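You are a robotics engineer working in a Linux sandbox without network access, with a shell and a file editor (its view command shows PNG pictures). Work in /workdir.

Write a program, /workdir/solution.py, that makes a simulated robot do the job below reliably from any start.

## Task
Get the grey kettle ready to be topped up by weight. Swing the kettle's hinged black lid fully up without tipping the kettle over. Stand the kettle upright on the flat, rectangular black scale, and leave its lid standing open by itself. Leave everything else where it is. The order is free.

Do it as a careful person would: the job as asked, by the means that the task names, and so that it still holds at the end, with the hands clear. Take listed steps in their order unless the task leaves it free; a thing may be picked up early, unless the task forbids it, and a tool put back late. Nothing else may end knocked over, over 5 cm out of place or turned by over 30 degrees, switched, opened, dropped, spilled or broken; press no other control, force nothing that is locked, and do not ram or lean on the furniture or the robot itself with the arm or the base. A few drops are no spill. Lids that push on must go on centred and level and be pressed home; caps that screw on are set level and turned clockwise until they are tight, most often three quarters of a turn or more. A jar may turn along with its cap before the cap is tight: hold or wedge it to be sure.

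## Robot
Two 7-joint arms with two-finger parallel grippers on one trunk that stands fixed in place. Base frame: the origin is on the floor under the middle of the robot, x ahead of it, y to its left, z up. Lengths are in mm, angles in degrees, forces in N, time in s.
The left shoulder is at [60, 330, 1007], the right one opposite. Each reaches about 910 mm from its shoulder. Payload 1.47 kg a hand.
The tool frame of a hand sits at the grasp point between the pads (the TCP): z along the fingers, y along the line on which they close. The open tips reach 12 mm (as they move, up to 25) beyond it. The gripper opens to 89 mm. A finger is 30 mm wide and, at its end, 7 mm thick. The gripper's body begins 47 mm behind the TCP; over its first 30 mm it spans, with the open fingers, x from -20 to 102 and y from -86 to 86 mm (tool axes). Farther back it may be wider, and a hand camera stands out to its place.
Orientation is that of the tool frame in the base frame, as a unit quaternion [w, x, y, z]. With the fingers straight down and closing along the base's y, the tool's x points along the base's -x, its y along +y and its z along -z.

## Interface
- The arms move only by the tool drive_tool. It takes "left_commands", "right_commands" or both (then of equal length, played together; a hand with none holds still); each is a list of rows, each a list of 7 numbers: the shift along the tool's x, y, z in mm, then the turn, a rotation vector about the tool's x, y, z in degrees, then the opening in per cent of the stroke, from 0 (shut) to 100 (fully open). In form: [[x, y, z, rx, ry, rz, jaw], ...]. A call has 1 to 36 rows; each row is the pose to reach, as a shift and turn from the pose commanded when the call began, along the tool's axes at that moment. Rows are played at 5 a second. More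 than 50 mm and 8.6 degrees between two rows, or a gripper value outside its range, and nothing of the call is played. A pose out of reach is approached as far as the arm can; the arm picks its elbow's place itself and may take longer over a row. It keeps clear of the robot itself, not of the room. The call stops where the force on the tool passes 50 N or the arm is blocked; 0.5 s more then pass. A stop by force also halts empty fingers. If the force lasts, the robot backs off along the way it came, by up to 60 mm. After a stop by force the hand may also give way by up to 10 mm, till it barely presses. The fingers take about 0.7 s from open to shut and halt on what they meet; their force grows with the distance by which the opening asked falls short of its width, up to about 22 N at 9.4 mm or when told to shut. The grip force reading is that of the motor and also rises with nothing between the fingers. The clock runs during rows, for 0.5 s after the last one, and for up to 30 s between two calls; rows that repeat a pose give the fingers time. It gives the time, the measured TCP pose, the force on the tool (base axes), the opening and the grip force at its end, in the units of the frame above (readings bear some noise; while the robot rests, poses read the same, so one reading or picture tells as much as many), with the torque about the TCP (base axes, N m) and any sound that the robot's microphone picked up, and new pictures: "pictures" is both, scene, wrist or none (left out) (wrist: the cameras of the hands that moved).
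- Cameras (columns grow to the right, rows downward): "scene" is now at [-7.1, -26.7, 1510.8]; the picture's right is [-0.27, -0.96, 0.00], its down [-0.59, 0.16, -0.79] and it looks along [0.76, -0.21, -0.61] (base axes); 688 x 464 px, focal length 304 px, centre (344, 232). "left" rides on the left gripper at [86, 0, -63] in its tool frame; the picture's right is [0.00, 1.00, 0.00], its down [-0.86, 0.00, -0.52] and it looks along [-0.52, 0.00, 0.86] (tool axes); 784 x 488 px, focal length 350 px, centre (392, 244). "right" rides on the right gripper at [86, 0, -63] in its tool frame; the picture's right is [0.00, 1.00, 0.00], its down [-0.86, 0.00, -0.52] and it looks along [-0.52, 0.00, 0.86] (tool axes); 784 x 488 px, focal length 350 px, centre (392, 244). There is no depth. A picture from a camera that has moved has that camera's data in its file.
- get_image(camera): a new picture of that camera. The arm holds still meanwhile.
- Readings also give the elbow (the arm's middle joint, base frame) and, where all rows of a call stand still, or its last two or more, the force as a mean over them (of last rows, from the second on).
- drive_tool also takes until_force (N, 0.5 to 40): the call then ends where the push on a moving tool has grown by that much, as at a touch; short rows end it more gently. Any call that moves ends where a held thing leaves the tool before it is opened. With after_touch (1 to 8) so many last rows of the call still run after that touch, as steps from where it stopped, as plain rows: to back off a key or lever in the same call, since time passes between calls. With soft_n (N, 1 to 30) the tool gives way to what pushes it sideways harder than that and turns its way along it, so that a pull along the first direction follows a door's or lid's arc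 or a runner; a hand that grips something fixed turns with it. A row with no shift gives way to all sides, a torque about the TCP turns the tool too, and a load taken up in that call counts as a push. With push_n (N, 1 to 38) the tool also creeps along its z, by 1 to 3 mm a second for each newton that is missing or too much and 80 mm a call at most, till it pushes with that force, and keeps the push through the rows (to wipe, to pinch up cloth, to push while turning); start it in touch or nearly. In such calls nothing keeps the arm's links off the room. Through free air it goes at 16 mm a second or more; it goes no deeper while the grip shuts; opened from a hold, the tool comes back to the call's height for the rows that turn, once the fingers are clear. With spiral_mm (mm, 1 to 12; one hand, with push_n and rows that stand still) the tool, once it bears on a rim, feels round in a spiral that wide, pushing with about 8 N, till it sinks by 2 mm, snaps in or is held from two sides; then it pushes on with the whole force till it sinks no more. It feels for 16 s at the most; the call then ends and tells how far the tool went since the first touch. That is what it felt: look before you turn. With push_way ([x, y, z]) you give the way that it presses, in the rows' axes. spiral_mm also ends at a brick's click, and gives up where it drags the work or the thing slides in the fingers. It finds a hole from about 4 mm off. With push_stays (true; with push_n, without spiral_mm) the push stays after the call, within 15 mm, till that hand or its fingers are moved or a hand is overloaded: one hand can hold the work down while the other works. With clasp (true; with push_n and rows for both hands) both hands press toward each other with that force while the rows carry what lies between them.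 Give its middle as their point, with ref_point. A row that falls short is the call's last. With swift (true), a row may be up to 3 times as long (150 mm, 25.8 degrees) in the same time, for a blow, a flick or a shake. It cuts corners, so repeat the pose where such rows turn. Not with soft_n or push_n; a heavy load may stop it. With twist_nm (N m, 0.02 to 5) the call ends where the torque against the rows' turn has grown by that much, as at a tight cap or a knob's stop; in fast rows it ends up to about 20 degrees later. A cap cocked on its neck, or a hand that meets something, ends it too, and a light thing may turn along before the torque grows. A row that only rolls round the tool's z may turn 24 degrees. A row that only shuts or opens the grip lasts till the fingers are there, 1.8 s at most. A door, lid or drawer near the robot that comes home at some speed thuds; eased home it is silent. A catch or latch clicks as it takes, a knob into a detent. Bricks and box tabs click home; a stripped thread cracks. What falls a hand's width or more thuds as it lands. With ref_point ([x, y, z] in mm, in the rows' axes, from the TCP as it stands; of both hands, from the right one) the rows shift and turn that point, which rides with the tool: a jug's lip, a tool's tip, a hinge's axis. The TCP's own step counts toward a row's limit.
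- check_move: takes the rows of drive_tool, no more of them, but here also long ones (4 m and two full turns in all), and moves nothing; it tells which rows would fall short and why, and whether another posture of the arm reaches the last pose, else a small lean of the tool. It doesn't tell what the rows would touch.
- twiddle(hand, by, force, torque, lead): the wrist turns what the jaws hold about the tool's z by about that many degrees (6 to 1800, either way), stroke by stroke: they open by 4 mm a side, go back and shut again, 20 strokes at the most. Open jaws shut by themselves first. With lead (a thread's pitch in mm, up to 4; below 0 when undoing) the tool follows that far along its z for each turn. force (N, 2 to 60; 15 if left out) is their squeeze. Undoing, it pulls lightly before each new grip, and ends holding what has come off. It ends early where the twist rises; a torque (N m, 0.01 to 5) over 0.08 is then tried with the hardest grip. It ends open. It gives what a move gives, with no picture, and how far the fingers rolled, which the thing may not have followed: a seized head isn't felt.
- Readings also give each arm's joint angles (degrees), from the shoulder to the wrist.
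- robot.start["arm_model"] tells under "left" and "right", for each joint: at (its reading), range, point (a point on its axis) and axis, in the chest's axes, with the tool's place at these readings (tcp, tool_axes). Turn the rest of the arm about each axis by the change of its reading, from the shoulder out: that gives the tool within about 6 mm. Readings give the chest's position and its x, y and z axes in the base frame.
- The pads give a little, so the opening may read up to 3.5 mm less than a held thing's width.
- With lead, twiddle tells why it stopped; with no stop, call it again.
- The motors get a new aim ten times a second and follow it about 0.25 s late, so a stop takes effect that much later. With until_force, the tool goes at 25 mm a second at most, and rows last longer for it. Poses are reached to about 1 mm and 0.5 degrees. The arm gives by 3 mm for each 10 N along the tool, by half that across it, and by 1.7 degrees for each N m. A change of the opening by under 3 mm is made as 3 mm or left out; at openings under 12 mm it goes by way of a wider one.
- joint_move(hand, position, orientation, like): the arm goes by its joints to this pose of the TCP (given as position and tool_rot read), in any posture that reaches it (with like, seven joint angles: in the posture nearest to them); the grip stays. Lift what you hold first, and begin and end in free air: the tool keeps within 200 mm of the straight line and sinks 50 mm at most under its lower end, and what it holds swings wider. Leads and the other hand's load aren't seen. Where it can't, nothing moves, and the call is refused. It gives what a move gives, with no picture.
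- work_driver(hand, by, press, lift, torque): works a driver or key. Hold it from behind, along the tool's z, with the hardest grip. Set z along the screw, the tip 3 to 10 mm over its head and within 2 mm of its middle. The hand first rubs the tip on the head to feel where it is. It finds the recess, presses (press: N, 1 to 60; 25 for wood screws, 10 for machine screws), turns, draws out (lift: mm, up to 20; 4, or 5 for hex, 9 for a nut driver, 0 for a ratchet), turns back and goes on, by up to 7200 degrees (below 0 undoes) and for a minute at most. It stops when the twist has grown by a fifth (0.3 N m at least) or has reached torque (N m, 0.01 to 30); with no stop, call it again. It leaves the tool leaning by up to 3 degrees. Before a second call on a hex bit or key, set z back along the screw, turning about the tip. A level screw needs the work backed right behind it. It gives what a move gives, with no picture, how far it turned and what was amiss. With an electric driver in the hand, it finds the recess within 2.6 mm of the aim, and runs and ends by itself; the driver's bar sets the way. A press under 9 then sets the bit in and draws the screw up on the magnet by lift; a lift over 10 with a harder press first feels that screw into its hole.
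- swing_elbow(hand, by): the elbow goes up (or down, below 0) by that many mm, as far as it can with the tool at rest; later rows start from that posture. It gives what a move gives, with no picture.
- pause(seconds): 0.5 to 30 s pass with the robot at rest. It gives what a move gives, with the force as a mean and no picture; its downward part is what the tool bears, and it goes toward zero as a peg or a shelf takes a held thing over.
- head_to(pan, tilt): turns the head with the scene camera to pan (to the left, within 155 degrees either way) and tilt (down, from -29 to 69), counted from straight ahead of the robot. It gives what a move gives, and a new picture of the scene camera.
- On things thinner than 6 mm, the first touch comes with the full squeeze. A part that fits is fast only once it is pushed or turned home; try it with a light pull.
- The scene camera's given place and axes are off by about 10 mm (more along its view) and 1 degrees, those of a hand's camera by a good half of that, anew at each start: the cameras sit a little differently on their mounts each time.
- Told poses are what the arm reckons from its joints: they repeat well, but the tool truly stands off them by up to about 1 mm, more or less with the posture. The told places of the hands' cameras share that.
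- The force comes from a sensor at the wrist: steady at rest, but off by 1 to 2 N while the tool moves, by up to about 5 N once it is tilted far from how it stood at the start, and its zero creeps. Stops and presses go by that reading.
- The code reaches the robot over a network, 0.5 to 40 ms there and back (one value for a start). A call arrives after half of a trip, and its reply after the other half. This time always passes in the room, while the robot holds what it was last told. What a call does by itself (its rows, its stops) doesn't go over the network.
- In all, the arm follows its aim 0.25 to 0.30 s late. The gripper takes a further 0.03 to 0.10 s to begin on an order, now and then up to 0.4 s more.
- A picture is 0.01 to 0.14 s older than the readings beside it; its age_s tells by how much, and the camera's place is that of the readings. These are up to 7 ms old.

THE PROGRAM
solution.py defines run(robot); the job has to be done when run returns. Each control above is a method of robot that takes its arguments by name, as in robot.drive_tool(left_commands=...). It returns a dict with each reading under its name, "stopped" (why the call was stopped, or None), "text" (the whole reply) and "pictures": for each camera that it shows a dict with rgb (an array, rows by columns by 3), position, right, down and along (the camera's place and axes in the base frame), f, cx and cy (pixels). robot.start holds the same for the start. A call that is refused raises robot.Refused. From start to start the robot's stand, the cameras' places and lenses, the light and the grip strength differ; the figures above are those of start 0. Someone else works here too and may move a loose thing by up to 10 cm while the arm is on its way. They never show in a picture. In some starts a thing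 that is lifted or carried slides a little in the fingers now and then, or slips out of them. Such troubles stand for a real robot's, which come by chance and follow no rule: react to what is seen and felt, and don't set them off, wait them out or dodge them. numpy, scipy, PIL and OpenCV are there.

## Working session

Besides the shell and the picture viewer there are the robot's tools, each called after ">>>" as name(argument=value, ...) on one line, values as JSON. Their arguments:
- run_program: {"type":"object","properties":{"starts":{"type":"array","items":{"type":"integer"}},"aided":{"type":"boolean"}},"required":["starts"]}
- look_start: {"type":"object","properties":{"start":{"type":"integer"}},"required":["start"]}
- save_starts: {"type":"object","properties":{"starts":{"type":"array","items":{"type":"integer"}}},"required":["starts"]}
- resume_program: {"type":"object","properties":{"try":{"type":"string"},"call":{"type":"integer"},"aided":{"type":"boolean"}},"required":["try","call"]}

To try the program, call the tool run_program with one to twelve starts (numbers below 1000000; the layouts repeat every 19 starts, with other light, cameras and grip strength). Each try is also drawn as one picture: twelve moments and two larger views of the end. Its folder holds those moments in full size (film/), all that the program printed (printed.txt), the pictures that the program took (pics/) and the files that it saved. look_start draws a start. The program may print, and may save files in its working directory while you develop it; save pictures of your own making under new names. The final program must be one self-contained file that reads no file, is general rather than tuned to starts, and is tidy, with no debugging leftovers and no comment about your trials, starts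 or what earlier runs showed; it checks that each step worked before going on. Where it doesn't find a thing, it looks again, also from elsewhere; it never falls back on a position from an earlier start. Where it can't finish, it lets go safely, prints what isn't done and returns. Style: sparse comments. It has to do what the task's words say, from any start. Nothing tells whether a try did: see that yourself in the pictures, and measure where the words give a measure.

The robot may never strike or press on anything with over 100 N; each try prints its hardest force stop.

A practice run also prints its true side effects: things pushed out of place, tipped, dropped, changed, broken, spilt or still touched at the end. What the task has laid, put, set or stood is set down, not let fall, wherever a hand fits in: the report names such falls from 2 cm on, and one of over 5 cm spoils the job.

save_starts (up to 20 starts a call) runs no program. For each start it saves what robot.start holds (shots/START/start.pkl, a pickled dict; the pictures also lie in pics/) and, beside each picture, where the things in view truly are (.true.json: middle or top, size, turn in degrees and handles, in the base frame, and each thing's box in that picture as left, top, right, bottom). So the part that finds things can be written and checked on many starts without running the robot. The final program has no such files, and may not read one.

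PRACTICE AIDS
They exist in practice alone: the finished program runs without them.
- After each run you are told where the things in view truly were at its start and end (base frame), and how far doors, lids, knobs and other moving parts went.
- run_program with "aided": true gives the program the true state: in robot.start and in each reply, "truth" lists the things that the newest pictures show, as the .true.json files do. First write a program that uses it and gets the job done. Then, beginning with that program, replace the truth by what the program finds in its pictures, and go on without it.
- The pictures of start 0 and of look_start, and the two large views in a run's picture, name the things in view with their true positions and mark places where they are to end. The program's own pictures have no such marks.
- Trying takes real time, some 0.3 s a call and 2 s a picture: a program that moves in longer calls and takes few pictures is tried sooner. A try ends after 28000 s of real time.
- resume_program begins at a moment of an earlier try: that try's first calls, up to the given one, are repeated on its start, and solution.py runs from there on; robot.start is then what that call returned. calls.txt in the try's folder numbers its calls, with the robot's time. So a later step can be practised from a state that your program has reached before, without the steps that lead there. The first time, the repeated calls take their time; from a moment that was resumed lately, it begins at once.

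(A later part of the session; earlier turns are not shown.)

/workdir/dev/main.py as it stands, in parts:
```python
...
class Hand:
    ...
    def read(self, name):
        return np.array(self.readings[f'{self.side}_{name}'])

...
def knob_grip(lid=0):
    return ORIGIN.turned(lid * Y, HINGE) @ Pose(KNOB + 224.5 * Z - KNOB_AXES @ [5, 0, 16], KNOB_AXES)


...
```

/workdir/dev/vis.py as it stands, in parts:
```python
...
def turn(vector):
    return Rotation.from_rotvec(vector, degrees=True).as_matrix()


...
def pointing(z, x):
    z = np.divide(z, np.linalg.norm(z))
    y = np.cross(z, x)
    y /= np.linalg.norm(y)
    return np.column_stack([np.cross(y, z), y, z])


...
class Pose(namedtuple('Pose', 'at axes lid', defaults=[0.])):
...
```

```bash
cd /workdir && wc dev/vis.py dev/main.py && cat dev/vis.py
```

```text
  389  2125 17650 dev/vis.py
  414  1861 17949 dev/main.py
  803  3986 35599 total
"""Opens the kettle's lid and stands the kettle on the scale.

The left hand holds the kettle down by its spout while the right hand swings the lid up by its
knob; the left hand then carries the kettle by its handle. Things are found by fitting the outlines
of shape models to the pictures of the hand cameras. Lengths are in mm, angles in degrees.
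"""
from collections import namedtuple
from copy import copy

import cv2
import numpy as np
from scipy.spatial import ConvexHull
from scipy.spatial.transform import Rotation

X, Y, Z = np.eye(3)


# ---------------------------------------------------------------- geometry

def turn(vector):
    return Rotation.from_rotvec(vector, degrees=True).as_matrix()


def turn_between(old, new):
    return Rotation.from_matrix(new @ old.T).as_rotvec(degrees=True)


def pointing(z, x):
    z = np.divide(z, np.linalg.norm(z))
    y = np.cross(z, x)
    y /= np.linalg.norm(y)
    return np.column_stack([np.cross(y, z), y, z])


def grid(x, y, z):
    return np.array(np.meshgrid(x, y, z), float).reshape(3, -1).T


def span(half, step):
    return np.arange(-half, half + step / 2, step)


class Pose(namedtuple('Pose', 'at axes lid', defaults=[0.])):
    def __matmul__(self, other):
        if isinstance(other, Pose):
            return Pose(self @ other.at, self.axes @ other.axes, other.lid)
        return self.at + np.asarray(other, float) @ self.axes.T

    def inverse(self):
        return Pose(-self.at @ self.axes, self.axes.T)

    def shifted(self, by):
        return self._replace(at=self.at + by)

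    def turned(self, by, about=None):
        about = self.at if about is None else about
        rotation = turn(by)
        return Pose(about + rotation @ (self.at - about), rotation @ self.axes, self.lid)

    def upright(self):
        return self._replace(axes=pointing(Z, self.axes[:, 0]))

    def tilt(self):
        return np.degrees(np.arccos(min(1., self.axes[2, 2])))

    def gap(self, other):
        return np.linalg.norm(other.at - self.at), np.linalg.norm(turn_between(self.axes, other.axes))

    def near(self, other, distance, angle):
        return np.less(self.gap(other), (distance, angle)).all()


ORIGIN = Pose(np.zeros(3), np.eye(3))


# ---------------------------------------------------------------- shape models

class Part:
    """A convex piece of a thing. Its outline counts only where black meets a lighter tone."""

    def __init__(self, points, black=True, hinged=False):
        hull = ConvexHull(points)
        self.points = points[hull.vertices]
        self.planes = np.unique(hull.equations.round(4), axis=0).astype('f4')
        self.black, self.hinged = black, hinged

    def place(self, pose):
        return pose @ ORIGIN.turned(pose.lid * Y, HINGE) if self.hinged else pose

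    def depth(self, place, eye, rays):
        normals = self.planes[:, :3]
        outside = normals @ (place.inverse() @ eye).astype('f4') + self.planes[:, 3]
        rate = (rays @ place.axes).astype('f4') @ normals.T
        crossing = -outside / np.where(rate == 0, np.float32(1e-9), rate)
        enter = np.where(rate < 0, crossing, 0).max(1)
        leave = np.where(rate < 0, np.inf, crossing).min(1)
        return np.where(enter < leave, enter, np.inf)


def lathe(profile, sides=36):
    angle = np.linspace(0, 2 * np.pi, sides, endpoint=False)
    return np.vstack([np.column_stack([r * np.cos(angle), r * np.sin(angle), np.full(sides, z)])
                      for r, z in profile])


def tube(path, radius):
    path = np.insert(np.array(path, float), 1, 0, axis=1)
    ways = np.diff(path, axis=0)
    ways /= np.linalg.norm(ways, axis=1, keepdims=True)
    ways = np.vstack([ways[0], ways[1:] + ways[:-1], ways[-1]])
    rings = [Pose(at, pointing(way, Y)) @ lathe([(radius, 0)], 16) for at, way in zip(path, ways)]
    return [Part(np.vstack(pair)) for pair in zip(rings, rings[1:])]


# Kettle axes: the origin under the middle of its foot, x toward the handle, z up.
HINGE = np.array([62., 0., 198.6])
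KNOB = np.array([-12.7, 0., 0.])
LID_OPEN = 82.
FOOT = lathe([(78, 0)])
POT = [Part(lathe([(78.3, 16), (78.3, 28), (59.8, 196)]), black=False),
       Part(lathe([(77.3, 0), (78, 16)])),
       Part(lathe([(56, 195), (56, 196.4)]))]
KETTLE = POT + [
    Part(np.vstack([grid(-52, [-24.5, 24.5], [195, 196.4]), grid(-74.3, [-5.8, 5.8], [195, 196.4])])),
    Part(lathe([(56, 193.7), (59.4, 197.6), (57.7, 201), (30, 207.1), (8, 210)]).clip([-41.3, -99, 0]), hinged=True),
    Part(lathe([(11.5, 217.7), (11.8, 223.3), (10, 225.4), (4, 226)], 16) + KNOB, hinged=True),
    Part(lathe([(5.7, 208), (5.7, 218)], 12) + KNOB, hinged=True),
    Part(lathe([(3.2, -14.6), (3.2, 14.6)], 12) @ turn(90 * X) + HINGE),
    Part(grid([97, 125.8], [-12.6, 12.6], [20, 22.8]) @ turn(60 * Z)),
    *tube([(60, 177.2), (95.7, 180.4), (106.3, 177.8), (116.9, 168.9), (121.9, 157.7), (126.7, 70.5),
           (123, 58.7), (116.8, 50.4), (107.8, 44.7), (71, 34.3)], 11.4)]

# Scale axes: the origin under its middle, y away from the display, z up.
PAN = np.array([0., 18., 18.])
PLATE = (85, 110)
SCALE = [Part(np.vstack([lathe([(19, 14), (19, 18)], 16) + corner for corner in grid([-66, 66], [-91, 91], 0)])),
         Part(grid([-30, 30], [-97.5, -72.5], [17, 18.3]), black=False)]

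CAMERA = Pose(np.array([85.9, .85, -62.5]), pointing([-.5169, 0, .8561], Y))


def tip_reach(width):
    return np.sqrt(55 ** 2 - (width / 2 - 8.9) ** 2) - 30


def fingers(width):
    """Pad, plate and back of both fingers, in tool axes."""
    parts = []
    for side in (-1, 1):
        for half, layer, front, chamfer in ((14.5, (0, 1.6), -.7, 1.6), (17, (1.6, 6.2), -.4, 2.9),
                                            (9.3, (6.2, 12.9), -12.4, 0)):
            y = side * (width / 2 + np.array(layer))
            points = np.vstack([grid([-half, half], y, [-36, front - chamfer]),
                                grid([chamfer - half, half - chamfer], y, front)])
            parts.append(Part(points + tip_reach(width) * Z))
    return parts


def hand_blocks(width):
    """Blocks that enclose a hand, in tool axes; the first four are its fingers."""
    blocks, tip, y = [], tip_reach(width), width / 2
    for side in (-1, 1):
        blocks += [np.vstack([grid([-19, 19], side * (y + np.array([-2, 9])), tip + 3),
                              grid([-19, 19], side * (y + np.array([-2, 17])), [tip - 12, tip - 45])]),
                   np.vstack([grid([-20, 22], side * (y + np.array([-2, 24])), tip - 34),
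                              grid([-20, 22], [0, side * 80], -60)])]
    return blocks + [grid([-45, 45], [-65, 65], [-55, -300]), grid([0, 108], [-20, 20], [-42, -110])]


# ---------------------------------------------------------------- pictures

class Shot:
    def __init__(self, picture, camera):
        self.picture, self.camera = picture, camera
        self.focal = picture['f']
        self.centre = np.array([picture['cx'], picture['cy']]) - .5
        self.grey = cv2.GaussianBlur(picture['rgb'].astype('f4').mean(2), (0, 0), .8)
        level = np.percentile(self.grey[::4, ::4], 60)
        self.tone = np.log(self.grey.clip(.25 * level, level) / level)
        self.tone[[0, -1]] = self.tone[:, [0, -1]] = np.nan
        self.backdrop = []

    def local(self, points):
        return (points - self.camera.at) @ self.camera.axes

    def zoom(self, point):
        return self.focal / max(self.local(point)[2], 100)

    def project(self, points):
        local = self.local(points)
        return self.centre + self.focal * local[..., :2] / np.maximum(local[..., 2:], 1)

    def without(self, blocks):
        """A copy that is blind where these convex blocks show."""
        shot = copy(self)
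        shot.tone = self.tone.copy()
        for block in blocks:
            block = block[self.local(block)[:, 2] > 15]
            if len(block) > 2:
                cv2.fillConvexPoly(shot.tone, cv2.convexHull(self.project(block).astype('i4')), np.nan)
        return shot

    def against(self, parts, pose):
        """A copy that reckons with these parts standing in the background."""
        shot = copy(self)
        shot.backdrop = [(part, part.place(pose)) for part in parts]
        return shot

    def tone_at(self, pixels):
        return cv2.remap(self.tone, pixels.astype('f4'), None, cv2.INTER_NEAREST, borderMode=cv2.BORDER_REPLICATE)

    def outline(self, parts, pose, spacing):
        """Points where black should border on light, their normals in the picture, and if they are on the lid."""
        placed = [(part, part.place(pose)) for part in parts]
        rows = [np.empty((0, 6))]
        for index, (part, place) in enumerate(placed):
            points = place @ part.points
            if self.local(points)[:, 2].min() < 20:
                continue
            ring = cv2.convexHull(self.project(points).astype('f4'), returnPoints=False)[:, 0]
            points = points[np.append(ring, ring[0])]
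            sides = np.diff(self.project(points), axis=0)
            lengths = np.linalg.norm(sides, axis=1)
            ends = lengths.cumsum()
            marks = np.arange(spacing / 2, ends[-1], max(spacing, ends[-1] / 300))
            k = np.searchsorted(ends, marks)
            back = ((ends[k] - marks) / lengths[k])[:, None]
            rows.append(np.column_stack([back * points[k] + (1 - back) * points[k + 1],
                                         sides[k, ::-1] * [1, -1] / lengths[k, None], np.full(len(k), index)]))
        points, normals, owner = np.hsplit(np.vstack(rows), [3, 5])
        owner = owner[:, 0].astype(int)
        probes = np.vstack([self.project(points) + offset * normals for offset in (-.5, .7, 3)])
        rays = np.column_stack([(probes - self.centre) / self.focal, np.ones(len(probes))]) @ self.camera.axes.T
        depths = [part.depth(place, self.camera.at, rays) for part, place in placed + self.backdrop]
        hit = np.argmin(depths + [np.full(len(rays), 1e9)], axis=0).reshape(3, -1)
        black = np.array([part.black for part, _ in placed + self.backdrop] + [False])[hit]
        keep = (hit[0] == owner) & (black[1] != black[0]) & (black[2] != black[0])
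        normals[~black[0]] *= -1
        return points[keep], normals[keep], np.array([part.hinged for part in parts])[owner[keep]]

    def edges(self, pixels, normals, reach):
        """How far along each normal the best step from black to light lies, and whether there is one."""
        steps = span(reach + 3, 1)
        line = (pixels[:, None] + steps[:, None] * normals[:, None]).astype('f4')
        grey = cv2.remap(self.grey, line, None, cv2.INTER_LINEAR, borderMode=cv2.BORDER_REPLICATE)
        tone = self.tone_at(line)
        slope = grey[:, 2:] - grey[:, :-2]
        before, here, after = slope[:, 1:-3], slope[:, 2:-2], slope[:, 3:-1]
        contrast = np.nan_to_num(tone[:, 6:] - tone[:, :-6]) * ((here >= before) & (here >= after))
        merit = contrast.clip(0, .5) * np.sqrt(here.clip(0)) * np.exp(-.7 * (steps[3:-3] / reach) ** 2)
        best = np.arange(len(line)), merit.argmax(1)
        bend = np.minimum(before[best] - 2 * here[best] + after[best], -1e-6)
        return steps[3:-3][best[1]] + (.5 * (before[best] - after[best]) / bend).clip(-.5, .5), contrast[best] > .2


# ---------------------------------------------------------------- finding things

Match = namedtuple('Match', 'pose share count')
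NO_MATCH = Match(None, 0., 0)

# How far a fit may stray from its seed: shift, turn and lid angle.
LOOSE = [30, 30, 30, 8, 8, 15, .5]
FLAT = [30, 30, 2, .05, .05, 15, 1]


def merit(match):
    return match.share * match.count


def scan(shot, parts, seeds, shifts, margin):
    """The best shift of each seed pose, best first, by the contrast across the outline."""
    ranked = []
    for seed in seeds:
        zoom = shot.zoom(seed.at)
        points, normals, _ = shot.outline(parts, seed, 10 * zoom)
        pixels, across = shot.project(points + shifts[:, None]), margin * zoom * normals
        score = np.zeros(len(shifts))
        if len(points):
            contrast = shot.tone_at(pixels + across) - shot.tone_at(pixels - across)
            score = np.nan_to_num(contrast).clip(-.5, .5).mean(1)
        ranked.append((score.max(), seed.shifted(shifts[score.argmax()])))
    return [pose for _, pose in sorted(ranked, key=lambda entry: -entry[0])]


def measure(shot, parts, pose, reach):
    """How far the outline misses the picture's edges, how that changes with the pose, and what is in view."""
    points, normals, hinged = shot.outline(parts, pose, max(5, reach))
    if len(points) < 10:
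        return np.empty((0, 7)), [], []
    pixels = shot.project(points)
    visible = np.isfinite(shot.tone_at(pixels[:, None] + np.array([[-3], [3]]) * normals[:, None])).all(1)
    misses, found = shot.edges(pixels, normals, reach)
    slant = ((pixels - shot.centre) * normals).sum(1) / shot.focal
    pull = np.column_stack([normals, -slant]) @ shot.camera.axes.T * shot.focal / shot.local(points)[:, 2:]
    swing = hinged * (np.cross(points - pose @ HINGE, pull) @ pose.axes[:, 1])
    rows = np.column_stack([pull, np.radians(np.cross(points - pose.at, pull)), np.radians(swing)])
    return rows[visible & found], misses[visible & found], visible


def fit(shots, parts, pose, slack, reaches=(14, 10, 7, 5, 3, 3)):
    """Pulls the outline onto the pictures' edges, and tells what share of it lies on them then."""
    first, stiffness = pose, np.array(slack, float) ** -2
    for reach in reaches:
        rows, misses, visible = map(np.concatenate, zip(*(measure(shot, parts, pose, reach) for shot in shots)))
        strayed = np.r_[pose.at - first.at, turn_between(first.axes, pose.axes), pose.lid - first.lid]
        step = np.zeros(7)
        for _ in range(4):
            weighted = rows.T * .2 / (1 + (3 * (misses - rows @ step) / reach) ** 2)
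            step = np.linalg.solve(weighted @ rows + np.diag(stiffness), weighted @ misses - stiffness * strayed)
        pose = Pose(pose.at + step[:3], turn(step[3:6]) @ pose.axes, np.clip(pose.lid + step[6], 0, LID_OPEN))
    count = int((abs(misses - rows @ step) < 1.8).sum())
    return Match(pose, count / max(visible.sum(), 30), count)


def best_fit(shots, parts, seeds, slack, **options):
    return max((fit(shots, parts, seed, slack, **options) for seed in seeds), key=merit)


def fit_camera(picture, width):
    """Where a hand's camera truly sits in the tool frame, from how the fingers show in its picture."""
    shot = Shot(picture, CAMERA._replace(at=np.zeros(3)))
    shot.tone[int(shot.project(np.array([10, 0, tip_reach(width) - 29]) - CAMERA.at)[1]):] = np.nan
    parts = [Part(part.points - CAMERA.at) for part in fingers(width)]
    seeds = [ORIGIN.shifted(z * Z) for z in span(15, 6)]
    seeds = scan(shot, parts, seeds, grid(span(20, 2), span(16, 1), span(2, 2)), 1.3)
    match = best_fit([shot], parts, seeds, [20, 20, 20, .6, .6, .6, 1])
    return match._replace(pose=match.pose.inverse().shifted(CAMERA.at) @ shot.camera)


def blocks_of(parts, pose):
    return [part.place(pose) @ part.points for part in parts]


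def spun(pose, half, step):
    return [pose.turned(angle * Z) for angle in np.arange(-half, half + 1 - step * (half == 180), step)]


def places_ahead(height):
    return [Pose(at, turn(-90 * Z)) for at in grid(np.arange(420, 900, 140), span(490, 140), height)]


def places_around(pose):
    return [pose.shifted(by) for by in grid([-70, 70], [-70, 70], 0)]


def scan_kettle(shot, seeds, shifts, margin):
    """The two best poses with the lid shut and the two best with it open."""
    return [pose for lid in (0, LID_OPEN)
            for pose in scan(shot, KETTLE, [seed._replace(lid=lid) for seed in seeds], shifts, margin)[:2]]


def refit_kettle(shots, seeds):
    """The kettle close to one of these poses; the first is the likeliest."""
    seeds = seeds[:1] + scan_kettle(shots[0], seeds, grid(span(20, 5), span(20, 5), span(15, 5)), 5)
    rough = best_fit(shots, KETTLE, seeds, LOOSE, reaches=(30, 20, 14, 10, 7, 5))
    return fit(shots, KETTLE, rough.pose, LOOSE, reaches=(7, 5, 3, 3))


def search_kettle_near(shot, pose):
    seeds = [seed for place in places_around(pose.upright()) for seed in spun(place, 36, 12)]
    return refit_kettle([shot], [pose] + scan_kettle(shot, seeds, grid(span(70, 7), span(70, 7), span(15, 15)), 6))


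def search_kettle(shot, places):
    """First the round pot alone, then the whole kettle in every direction."""
    pots = scan(shot, POT, places, grid(span(70, 10), span(70, 10), span(60, 20)), 7)[:3]
    seeds = [seed for pot in pots for seed in spun(pot, 180, 20)]
    return refit_kettle([shot], scan_kettle(shot, seeds, grid(span(30, 6), span(30, 6), span(30, 10)), 6))


def search_scale_near(shot, pose):
    seeds = [seed for place in places_around(pose) for seed in spun(place, 36, 12)]
    return best_fit([shot], SCALE, [pose] + scan(shot, SCALE, seeds, grid(span(70, 7), span(70, 7), 0), 6)[:5], FLAT)


def search_scale(shot, places):
    seeds = [seed for place in places for seed in spun(place, 90, 15)]
    return best_fit([shot], SCALE, scan(shot, SCALE, seeds, grid(span(70, 10), span(70, 10), 0), 8)[:6], FLAT)


def believed(matches, known, least):
    """The best credible pose, if any. A weaker match is enough where it confirms what was known."""
    def credible(match):
        if match.count < least:
            return False
        confirms = known and match.pose.near(known, 10, 4) and abs(match.pose.lid - known.lid) < 10
        return match.share > (.55 if confirms else .7)

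    return max(filter(credible, matches), key=merit, default=NO_MATCH).pose
```

```bash
cd /workdir && sed -n 1,420p dev/main.py
```

```text
# ---------------------------------------------------------------- the hands

class Setback(Exception):
    """A step went wrong. The hands withdraw, and the job goes on from what is then seen."""


def require(condition, complaint):
    if not condition:
        raise Setback(complaint)


def backed(pose, distance):
    return pose.shifted(-distance * pose.axes[:, 2])


def raised(pose, height):
    return pose.shifted(max(0, height - pose.at[2]) * Z)


class Hand:
    def __init__(self, robot, readings, side):
        self.robot, self.readings, self.side = robot, readings, side
        self.jaw = 100
        self.mount = Match(CAMERA, 0., 0)
        self.trail = []

    def read(self, name):
        return np.array(self.readings[f'{self.side}_{name}'])

    @property
    def pose(self):
        return Pose(self.read('position'), Rotation.from_quat(np.roll(self.read('tool_rot'), -1)).as_matrix())

    def force(self):
        self.readings.update(self.robot.pause(seconds=.5))
        return self.read('wrist_force')

    def blocks(self):
        forearm = np.vstack([end + grid(*[[-45, 45]] * 3) for end in (backed(self.pose, 255).at, self.read('elbow'))])
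        return [self.pose @ block for block in hand_blocks(self.read('width'))] + [forearm]

    def commands(self, poses):
        steps = [self.pose.inverse() @ pose for pose in poses]
        rows = [np.r_[step.at, turn_between(ORIGIN.axes, step.axes), self.jaw].tolist() for step in steps]
        return {f'{self.side}_commands': rows}

    def reaches(self, poses):
        return 'fall short' not in self.robot.check_move(**self.commands(poses))['text']

    def play(self, poses, **options):
        """Returns whether the rows ran without a stop."""
        self.readings.update(self.robot.drive_tool(**self.commands(poses + poses[-1:]), **options))
        return not self.readings['stopped']

    def move(self, goal, step=30, **options):
        start = self.pose
        distance, angle = start.gap(goal)
        shift, spin = goal.at - start.at, turn_between(start.axes, goal.axes)
        parts = np.linspace(0, 1, int(min(max(distance / step, angle / 8), 34)) + 2)[1:]
        return self.play([start.turned(part * spin).shifted(part * shift) for part in parts], **options)

    def swing(self, goal, posture):
        orientation = np.roll(Rotation.from_matrix(goal.axes).as_quat(), 1)
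        self.readings.update(self.robot.joint_move(hand=self.side, position=goal.at.tolist(),
                                                   orientation=orientation.tolist(), like=posture))

    def give_way(self, empty, step):
        """Follows the load on the hand in small steps, till the force reads as it did with the hand empty."""
        for _ in range(15):
            load = self.force() - empty
            if np.linalg.norm(load) < 2:
                return
            self.move(self.pose.shifted(step * load / np.linalg.norm(load)))

    def set_jaw(self, opening):
        self.jaw = opening
        self.play([self.pose])
        return self.read('width')

    def retrace(self):
        while self.trail:
            self.move(self.trail.pop())


# ---------------------------------------------------------------- the job

ROUNDS = 12
SEARCH_HEIGHT = 780  # the first search for the kettle's foot spreads from here
HEADROOM = 480  # of travelling hands, over the worktop
HOVER = 14  # of the carried kettle, over the scale's top
LEG = 50  # of the carry, between two looks
SLIDE = 18  # the most that the wrist makes up for when the kettle turns in the fingers

# Joint angles from which the arms do each step without meeting a joint's limit.
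USUAL_POSTURE = [60, -20, -25, 95, 0, 90, -150]
PARK_POSTURE = [30, -50, -45, 125, 15, 55, -60]
KNOB_POSTURE = [125, -45, -80, 105, -60, 80, -115]
HANDLE_POSTURE = [110, 25, -55, 110, -85, 50, 50]

# Places of the left hand in the base frame; the right hand mirrors them. None is where the hands are.
LOOKOUTS = [None, (330, 170, 1240), (330, 400, 1240), (450, 240, 1200)]

# The hands' poses from here on are in kettle axes.
SPOUT_AXES = pointing([.919, .335, -.208], [.342, -.94, 0])
KNOB_AXES = turn(30 * X) @ pointing(-Z, -Y)
CARRYING_GRIP = Pose(np.array([86, -3, 180]), turn(5 * Z) @ turn(-8 * X) @ pointing(Y, X))
TURNING_GRIP = Pose(np.array([123, 0, 130]), pointing([-.67, .74, -.55], Z))
WAY_OUT = turn(5 * Z) @ -Y


def at_spout(place):
    return Pose(np.array(place), SPOUT_AXES)


def at_handle(place, skew, pitch):
    return Pose(np.array(place), turn(skew * Z) @ turn(-pitch * X) @ pointing(Y, X))


def knob_grip(lid=0):
    return ORIGIN.turned(lid * Y, HINGE) @ Pose(KNOB + 224.5 * Z - KNOB_AXES @ [5, 0, 16], KNOB_AXES)


def lowest(kettle):
    return (kettle @ FOOT)[:, 2].min()


def is_level(kettle):
    return kettle.tilt() < 4.5


def is_open(kettle):
    return kettle.lid > LID_OPEN - 5


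class Job:
    def __init__(self, robot):
        readings = dict(robot.start)
        self.robot = robot
        self.left, self.right = Hand(robot, readings, 'left'), Hand(robot, readings, 'right')
        self.kettle = self.scale = self.home = None

    # Looking

    def shoot(self, hand):
        picture = self.robot.get_image(camera=hand.side)['pictures'][hand.side]
        if hand.jaw > 40 and hand.mount.share < .95:
            hand.mount = max(hand.mount, fit_camera(picture, hand.read('width')), key=merit)
        other = self.right if hand is self.left else self.left
        return Shot(picture, hand.pose @ hand.mount.pose).without(hand.blocks()[:4] + other.blocks())

    def worktop(self):
        return self.home.at[2] if self.home else SEARCH_HEIGHT

    def with_scale(self, shot):
        return shot.against(SCALE, self.scale) if self.scale else shot

    def see_kettle(self, shots):
        shots = [self.with_scale(shot) for shot in shots]
        found = self.kettle and believed((search_kettle_near(shot, self.kettle) for shot in shots), self.kettle, 60)
        found = found or believed((search_kettle(shot, places_ahead(self.worktop())) for shot in shots), None, 60)
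        self.kettle = found or self.kettle
        self.home = self.home or found
        return found

    def see_scale(self, shots):
        shots = [shot.without(blocks_of(KETTLE, self.kettle)) for shot in shots]
        found = self.scale and believed((search_scale_near(shot, self.scale) for shot in shots), self.scale, 30)
        found = found or believed((search_scale(shot, places_ahead(self.worktop())) for shot in shots), None, 50)
        self.scale = found or self.scale
        return found

    def survey(self, lookouts):
        """Finds the kettle and the scale from the first of these places that shows both."""
        for lookout in lookouts:
            if lookout:
                self.left.jaw = self.right.jaw = 100
                pose = Pose(np.array(lookout), pointing(-Z, -X))
                self.travel(self.left, pose, USUAL_POSTURE)
                self.travel(self.right, pose._replace(at=pose.at * [1, -1, 1]), USUAL_POSTURE)
            shots = [self.shoot(self.left), self.shoot(self.right)]
            if self.see_kettle(shots) and self.see_scale(shots):
                return
        raise Setback('the kettle and the scale were not both found')

    def track(self, watcher):
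        seeds = [self.kettle] + spun(self.kettle, 6, 12)
        found = believed([refit_kettle([self.with_scale(self.shoot(watcher))], seeds)], self.kettle, 60)
        require(found and found.near(self.kettle, 25, 10) and is_open(found) == is_open(self.kettle),
                'the kettle is not as it was')
        self.kettle = found

    def off_plate(self, point):
        return np.linalg.norm((abs(self.scale.inverse() @ point)[:2] - PLATE).clip(0))

    def on_plate(self):
        return is_level(self.kettle) and self.off_plate(self.kettle.at) < 40

    def undone(self):
        centred = self.on_plate() and np.linalg.norm((self.kettle.at - self.scale @ PAN)[:2]) < 18
        return ['the lid is not up'] * (not is_open(self.kettle)) + ['the kettle is not on the scale'] * (not centred)

    # Moving

    def travel(self, hand, goal, posture):
        """Goes by the joints, at a height clear of everything, so as to arrive in a known posture."""
        height = self.worktop() + HEADROOM
        hand.move(raised(hand.pose, height))
        try:
            hand.swing(raised(goal, height), posture)
        except self.robot.Refused:
            hand.swing(raised(goal, height + 120), posture)
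        hand.move(goal)

    def approach(self, hand, stage, watcher, within=10, **options):
        """Brings a hand to a pose in kettle axes, and looks whether the kettle still stands as it did."""
        for _ in range(3):
            hand.move(self.kettle @ stage, **options)
            self.track(watcher)
            if hand.pose.near(self.kettle @ stage, within, within):
                return True
        return False

    def advance(self, stage, watcher, **options):
        self.left.trail.append(self.left.pose)
        return self.approach(self.left, stage, watcher, **options)

    def park_right(self):
        self.right.jaw = 100
        self.travel(self.right, Pose(self.kettle.at + [-150, -300, 450], pointing([1, 1, -.8], Z)), PARK_POSTURE)

    # The lid

    def hold_down(self):
        """Presses the shut left fingers on the spout, so that pulling at the lid can't tip the kettle."""
        left = self.left
        self.advance(at_spout([-130, -25, 250]), self.right)
        require(self.advance(at_spout([-80, -5, 228]), self.right, within=4), 'the spout is out of reach')
        left.trail.append(left.pose)
        free = left.force()
        left.move(left.pose.shifted(-28 * Z), step=3, until_force=4)
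        require(205 < (self.kettle.inverse() @ left.pose.at)[2] < 219, 'the spout was not felt')
        left.move(left.pose.shifted(-10 * Z), step=3)
        require((left.force() - free)[2] > 7, 'the kettle is not held down')
        self.track(self.right)

    def swing_lid(self):
        right = self.right
        require(self.approach(right, knob_grip(self.kettle.lid), right, within=3, step=10, until_force=3),
                'the fingers do not get round the knob')
        require(20 < right.set_jaw(0) < 28, 'the knob was missed')
        swing, hinge = (LID_OPEN - self.kettle.lid) * self.kettle.axes[:, 1], self.kettle @ HINGE
        arc = [right.pose.turned(part * swing, hinge) for part in np.linspace(0, 1, 25)[1:]]
        right.play(arc)
        require(right.pose.near(arc[-1], 10, 5) and 20 < right.read('width') < 28, 'the lid did not follow')
        self.kettle = self.kettle._replace(lid=LID_OPEN)

    def open_lid(self):
        """Returns False if the kettle has to stand elsewhere for it."""
        left, right = self.left, self.right
        overhangs = self.on_plate() and self.off_plate(self.kettle @ [-80, 0, 0]) > 5
        if overhangs or not is_level(self.kettle) or self.kettle.gap(self.home)[1] > 30:
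            return False
        left.jaw, right.jaw = 0, 55
        try:
            self.travel(left, self.kettle @ at_spout([-200, -70, 330]), USUAL_POSTURE)
            self.travel(right, self.kettle @ Pose(np.array([10, -110, 380]), KNOB_AXES), KNOB_POSTURE)
            self.track(right)
            arc = [self.kettle @ knob_grip(lid) for lid in np.linspace(0, LID_OPEN, 4)]
            if not (right.reaches(arc) and left.reaches([self.kettle @ at_spout([-80, -5, 200])])):
                return False
            self.approach(right, backed(knob_grip(), 70), right)
            self.hold_down()
            self.swing_lid()
            return True
        except self.robot.Refused:
            return False
        finally:
            right.set_jaw(55)
            right.move(backed(right.pose, 50))
            left.retrace()
            self.park_right()

    # The carry

    def face_handle(self):
        """Brings the left hand above and in front of the handle, and returns whether it can reach it."""
        left, entry = self.left, at_handle([20, -170, 390], -10, 30)
        self.park_right()
        left.jaw = 60
        self.travel(left, self.home.upright()._replace(at=self.kettle.at) @ entry, HANDLE_POSTURE)
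        self.track(left)
        return left.reaches([self.kettle @ backed(CARRYING_GRIP, -8)])

    def turn_handle_nearer(self):
        right = self.right
        right.jaw, parked = 55, right.pose
        try:
            require(self.approach(right, backed(TURNING_GRIP, 130), right), 'the handle is out of reach')
            require(right.move(self.kettle @ TURNING_GRIP, step=10, until_force=3) and 20 < right.set_jaw(0) < 33,
                    'the handle was missed')
            right.move(right.pose.turned(-15 * Z, self.kettle @ [-45, 0, 0]), step=5, until_force=10)
        finally:
            right.set_jaw(55)
            right.move(backed(right.pose, 60), step=10)
            right.move(parked)

    def reach_handle(self):
        """Slides the open left fingers round the handle's top bar. Returns the force on the hand in free air."""
        left = self.left
        self.advance(at_handle([60, -175, 290], -7, 20), left)
        self.advance(at_handle([85, -140, 210], -3, 8), left)
        gently = dict(watcher=left, within=4, step=10, until_force=3)
        require(self.advance(CARRYING_GRIP.shifted(60 * WAY_OUT), **gently), 'the handle is out of reach')
        empty = left.force()
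        require(self.advance(CARRYING_GRIP, **gently), 'the fingers do not get round the handle')
        return empty

    def follow_hand(self, held, empty):
        """Looks where the scale is and how the kettle hangs: it may have slid in the fingers."""
        left = self.left
        shots = [self.shoot(left), self.shoot(self.right)]
        borne = (empty - left.force())[2]
        require(left.read('width') > 15, 'the kettle slipped from the fingers')
        self.kettle = left.pose @ held
        self.see_scale(shots[1:])
        seeds = [self.kettle.turned(by * self.kettle.axes[:, 1], left.pose.at) for by in (0, -15, -10, -5, 5)]
        match = refit_kettle([self.with_scale(shot) for shot in shots], seeds)
        if match.share > .5 and match.count > 60:
            self.kettle = match.pose
        else:
            require(borne > 4, 'the kettle does not hang in the hand')

    def bear(self, to_scale, empty):
        """Carries the kettle just above the scale's top in short legs, and straightens it on each."""
        left, right = self.left, self.right
        top, hover = lowest(self.kettle) + (0 if self.on_plate() else PAN[2]), HOVER
        taken = left.pose.inverse() @ self.kettle
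        right.trail.append(right.pose)
        right.move(Pose(self.scale @ PAN + [-165, -10, 430], pointing([1, 1, -1.4], Z)))
        for _ in range(20):
            way = ((self.scale @ PAN if to_scale else self.home.at) - self.kettle.at) * [1, 1, 0]
            heading = self.kettle if to_scale or abs(way).max() > LEG else self.home
            held = left.pose.inverse() @ self.kettle
            slid = turn_between(held.axes.T, taken.axes.T) * [1, 1, 0]
            straight = self.kettle._replace(axes=heading.upright().axes @ turn(slid - slid.clip(-SLIDE, SLIDE)))
            if self.kettle.near(straight.shifted(way), 6, 2.5):
                return
            if lowest(self.kettle) < top + 4:
                left.move(left.pose.shifted((top + hover - lowest(self.kettle)) * Z), step=6)
            else:
                goal = straight.shifted(way.clip(-LEG, LEG) + (top + hover - lowest(straight)) * Z)
                if not left.move(goal @ held.inverse(), step=10, until_force=2):
                    hover = min(hover + 3, 2 * HOVER)
            self.follow_hand(held, empty)
        raise Setback('the kettle does not get to its place')

    def set_down(self, empty):
        """Lowers the left hand till it bears no weight, and frees the fingers."""
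        left = self.left
        borne = (empty - left.force())[2]
        if left.read('width') > 15:
            if borne > 5:
                left.move(left.pose.shifted(-60 * Z), step=2, until_force=float(borne - 2.5))
            left.give_way(empty, 1.5)
            left.set_jaw(60)
        else:
            left.move(left.pose.shifted(left.pose.axes @ [20, 0, -15]), step=6)
        for _ in range(3):
            left.give_way(empty, 5)
            left.move(left.pose.shifted(self.kettle.axes @ WAY_OUT * 20), step=10)

    def carry(self, to_scale):
        left = self.left
        try:
            empty = self.reach_handle()
            gripped = left.pose
            try:
                require(20 < left.set_jaw(0) < 33, 'the handle was missed')
                self.bear(to_scale, empty)
            finally:
                carried = left.pose.upright() @ gripped.upright().inverse()
                left.trail = [carried @ pose for pose in left.trail[:-1]]
                self.set_down(empty)
        finally:
            self.right.retrace()
            left.retrace()

    def take_next_step(self):
        if not is_open(self.kettle) and self.open_lid():
            return
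        if self.face_handle():
            self.carry(to_scale=is_open(self.kettle))
        else:
            self.turn_handle_nearer()


def run(robot):
    job, setbacks = Job(robot), 0
    for rounds_left in reversed(range(ROUNDS)):
        undone = ['the lid and the scale could not be checked']
        first = max(0, setbacks - 2) % len(LOOKOUTS)
        try:
            job.survey(LOOKOUTS[first:] + LOOKOUTS[1:first])
            undone = job.undone()
            if not undone or not rounds_left:
                break
            job.take_next_step()
            setbacks = 0
        except (Setback, robot.Refused) as setback:
            setbacks += 1
            print(f'Setback: {setback}.')
    print(f'Not done: {" and ".join(undone)}.' if undone else 'Done: the kettle stands on the scale with its lid up.')
```

```bash
cd /workdir && sed -n '421,$p' dev/main.py
```

```text
(no output)
```

```bash
cd /workdir && cp dev/main.py dev/main_before_tidy.py && python3 - <<'EOF'
p='dev/main.py'
s=open(p).read()
old=s[s.index("# The hands' poses from here on are in kettle axes."):s.index("def knob_grip(lid=0):")]
new='''# The hands' poses from here on are in kettle axes.
SPOUT_AXES = pointing([.919, .335, -.208], [.342, -.94, 0])
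KNOB_AXES = turn(30 * X) @ pointing(-Z, -Y)


def at_spout(place):
    return Pose(np.array(place), SPOUT_AXES)


def at_handle(place, skew, pitch):
    return Pose(np.array(place), turn(skew * Z) @ turn(-pitch * X) @ pointing(Y, X))


CARRYING_GRIP = at_handle([86, -3, 180], 5, 8)
TURNING_GRIP = Pose(np.array([123, 0, 130]), pointing([-.67, .74, -.55], Z))
WAY_OUT = turn(5 * Z) @ -Y


'''
s=s.replace(old,new)
open(p,'w').write(s)
EOF
cat dev/vis.py dev/main.py > solution.py && cp solution.py dev/final2.py
awk 'length>120{print FILENAME": "FNR}' solution.py
python3 -m pyflakes solution.py 2>/dev/null || echo "no pyflakes"
python3 - <<'EOF'
import ast,re
s=open('/workdir/solution.py').read()
t=ast.parse(s)
names=set()
for n in ast.walk(t):
    if isinstance(n,(ast.FunctionDef,ast.ClassDef)): names.add(n.name)
for n in t.body:
    if isinstance(n,ast.Assign):
        for x in ast.walk(n.targets[0]):
            if isinstance(x,ast.Name): names.add(x.id)
for n in sorted(names):
    if len(re.findall(r'\b'+re.escape(n)+r'\b',s))<2: print('unused?',n)
print(len(s.splitlines()))
EOF
grep -n -i -E "truth|trial|debug|earlier|open\(|start" solution.py; python3 -c "import solution"
```

```text
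no pyflakes
unused? __matmul__
unused? run
805
447:        start = self.pose
448:        distance, angle = start.gap(goal)
449:        shift, spin = goal.at - start.at, turn_between(start.axes, goal.axes)
451:        return self.play([start.turned(part * spin).shifted(part * shift) for part in parts], **options)
524:def is_open(kettle):
530:        readings = dict(robot.start)
581:        require(found and found.near(self.kettle, 25, 10) and is_open(found) == is_open(self.kettle),
593:        return ['the lid is not up'] * (not is_open(self.kettle)) + ['the kettle is not on the scale'] * (not centred)
782:        if not is_open(self.kettle) and self.open_lid():
785:            self.carry(to_scale=is_open(self.kettle))
```

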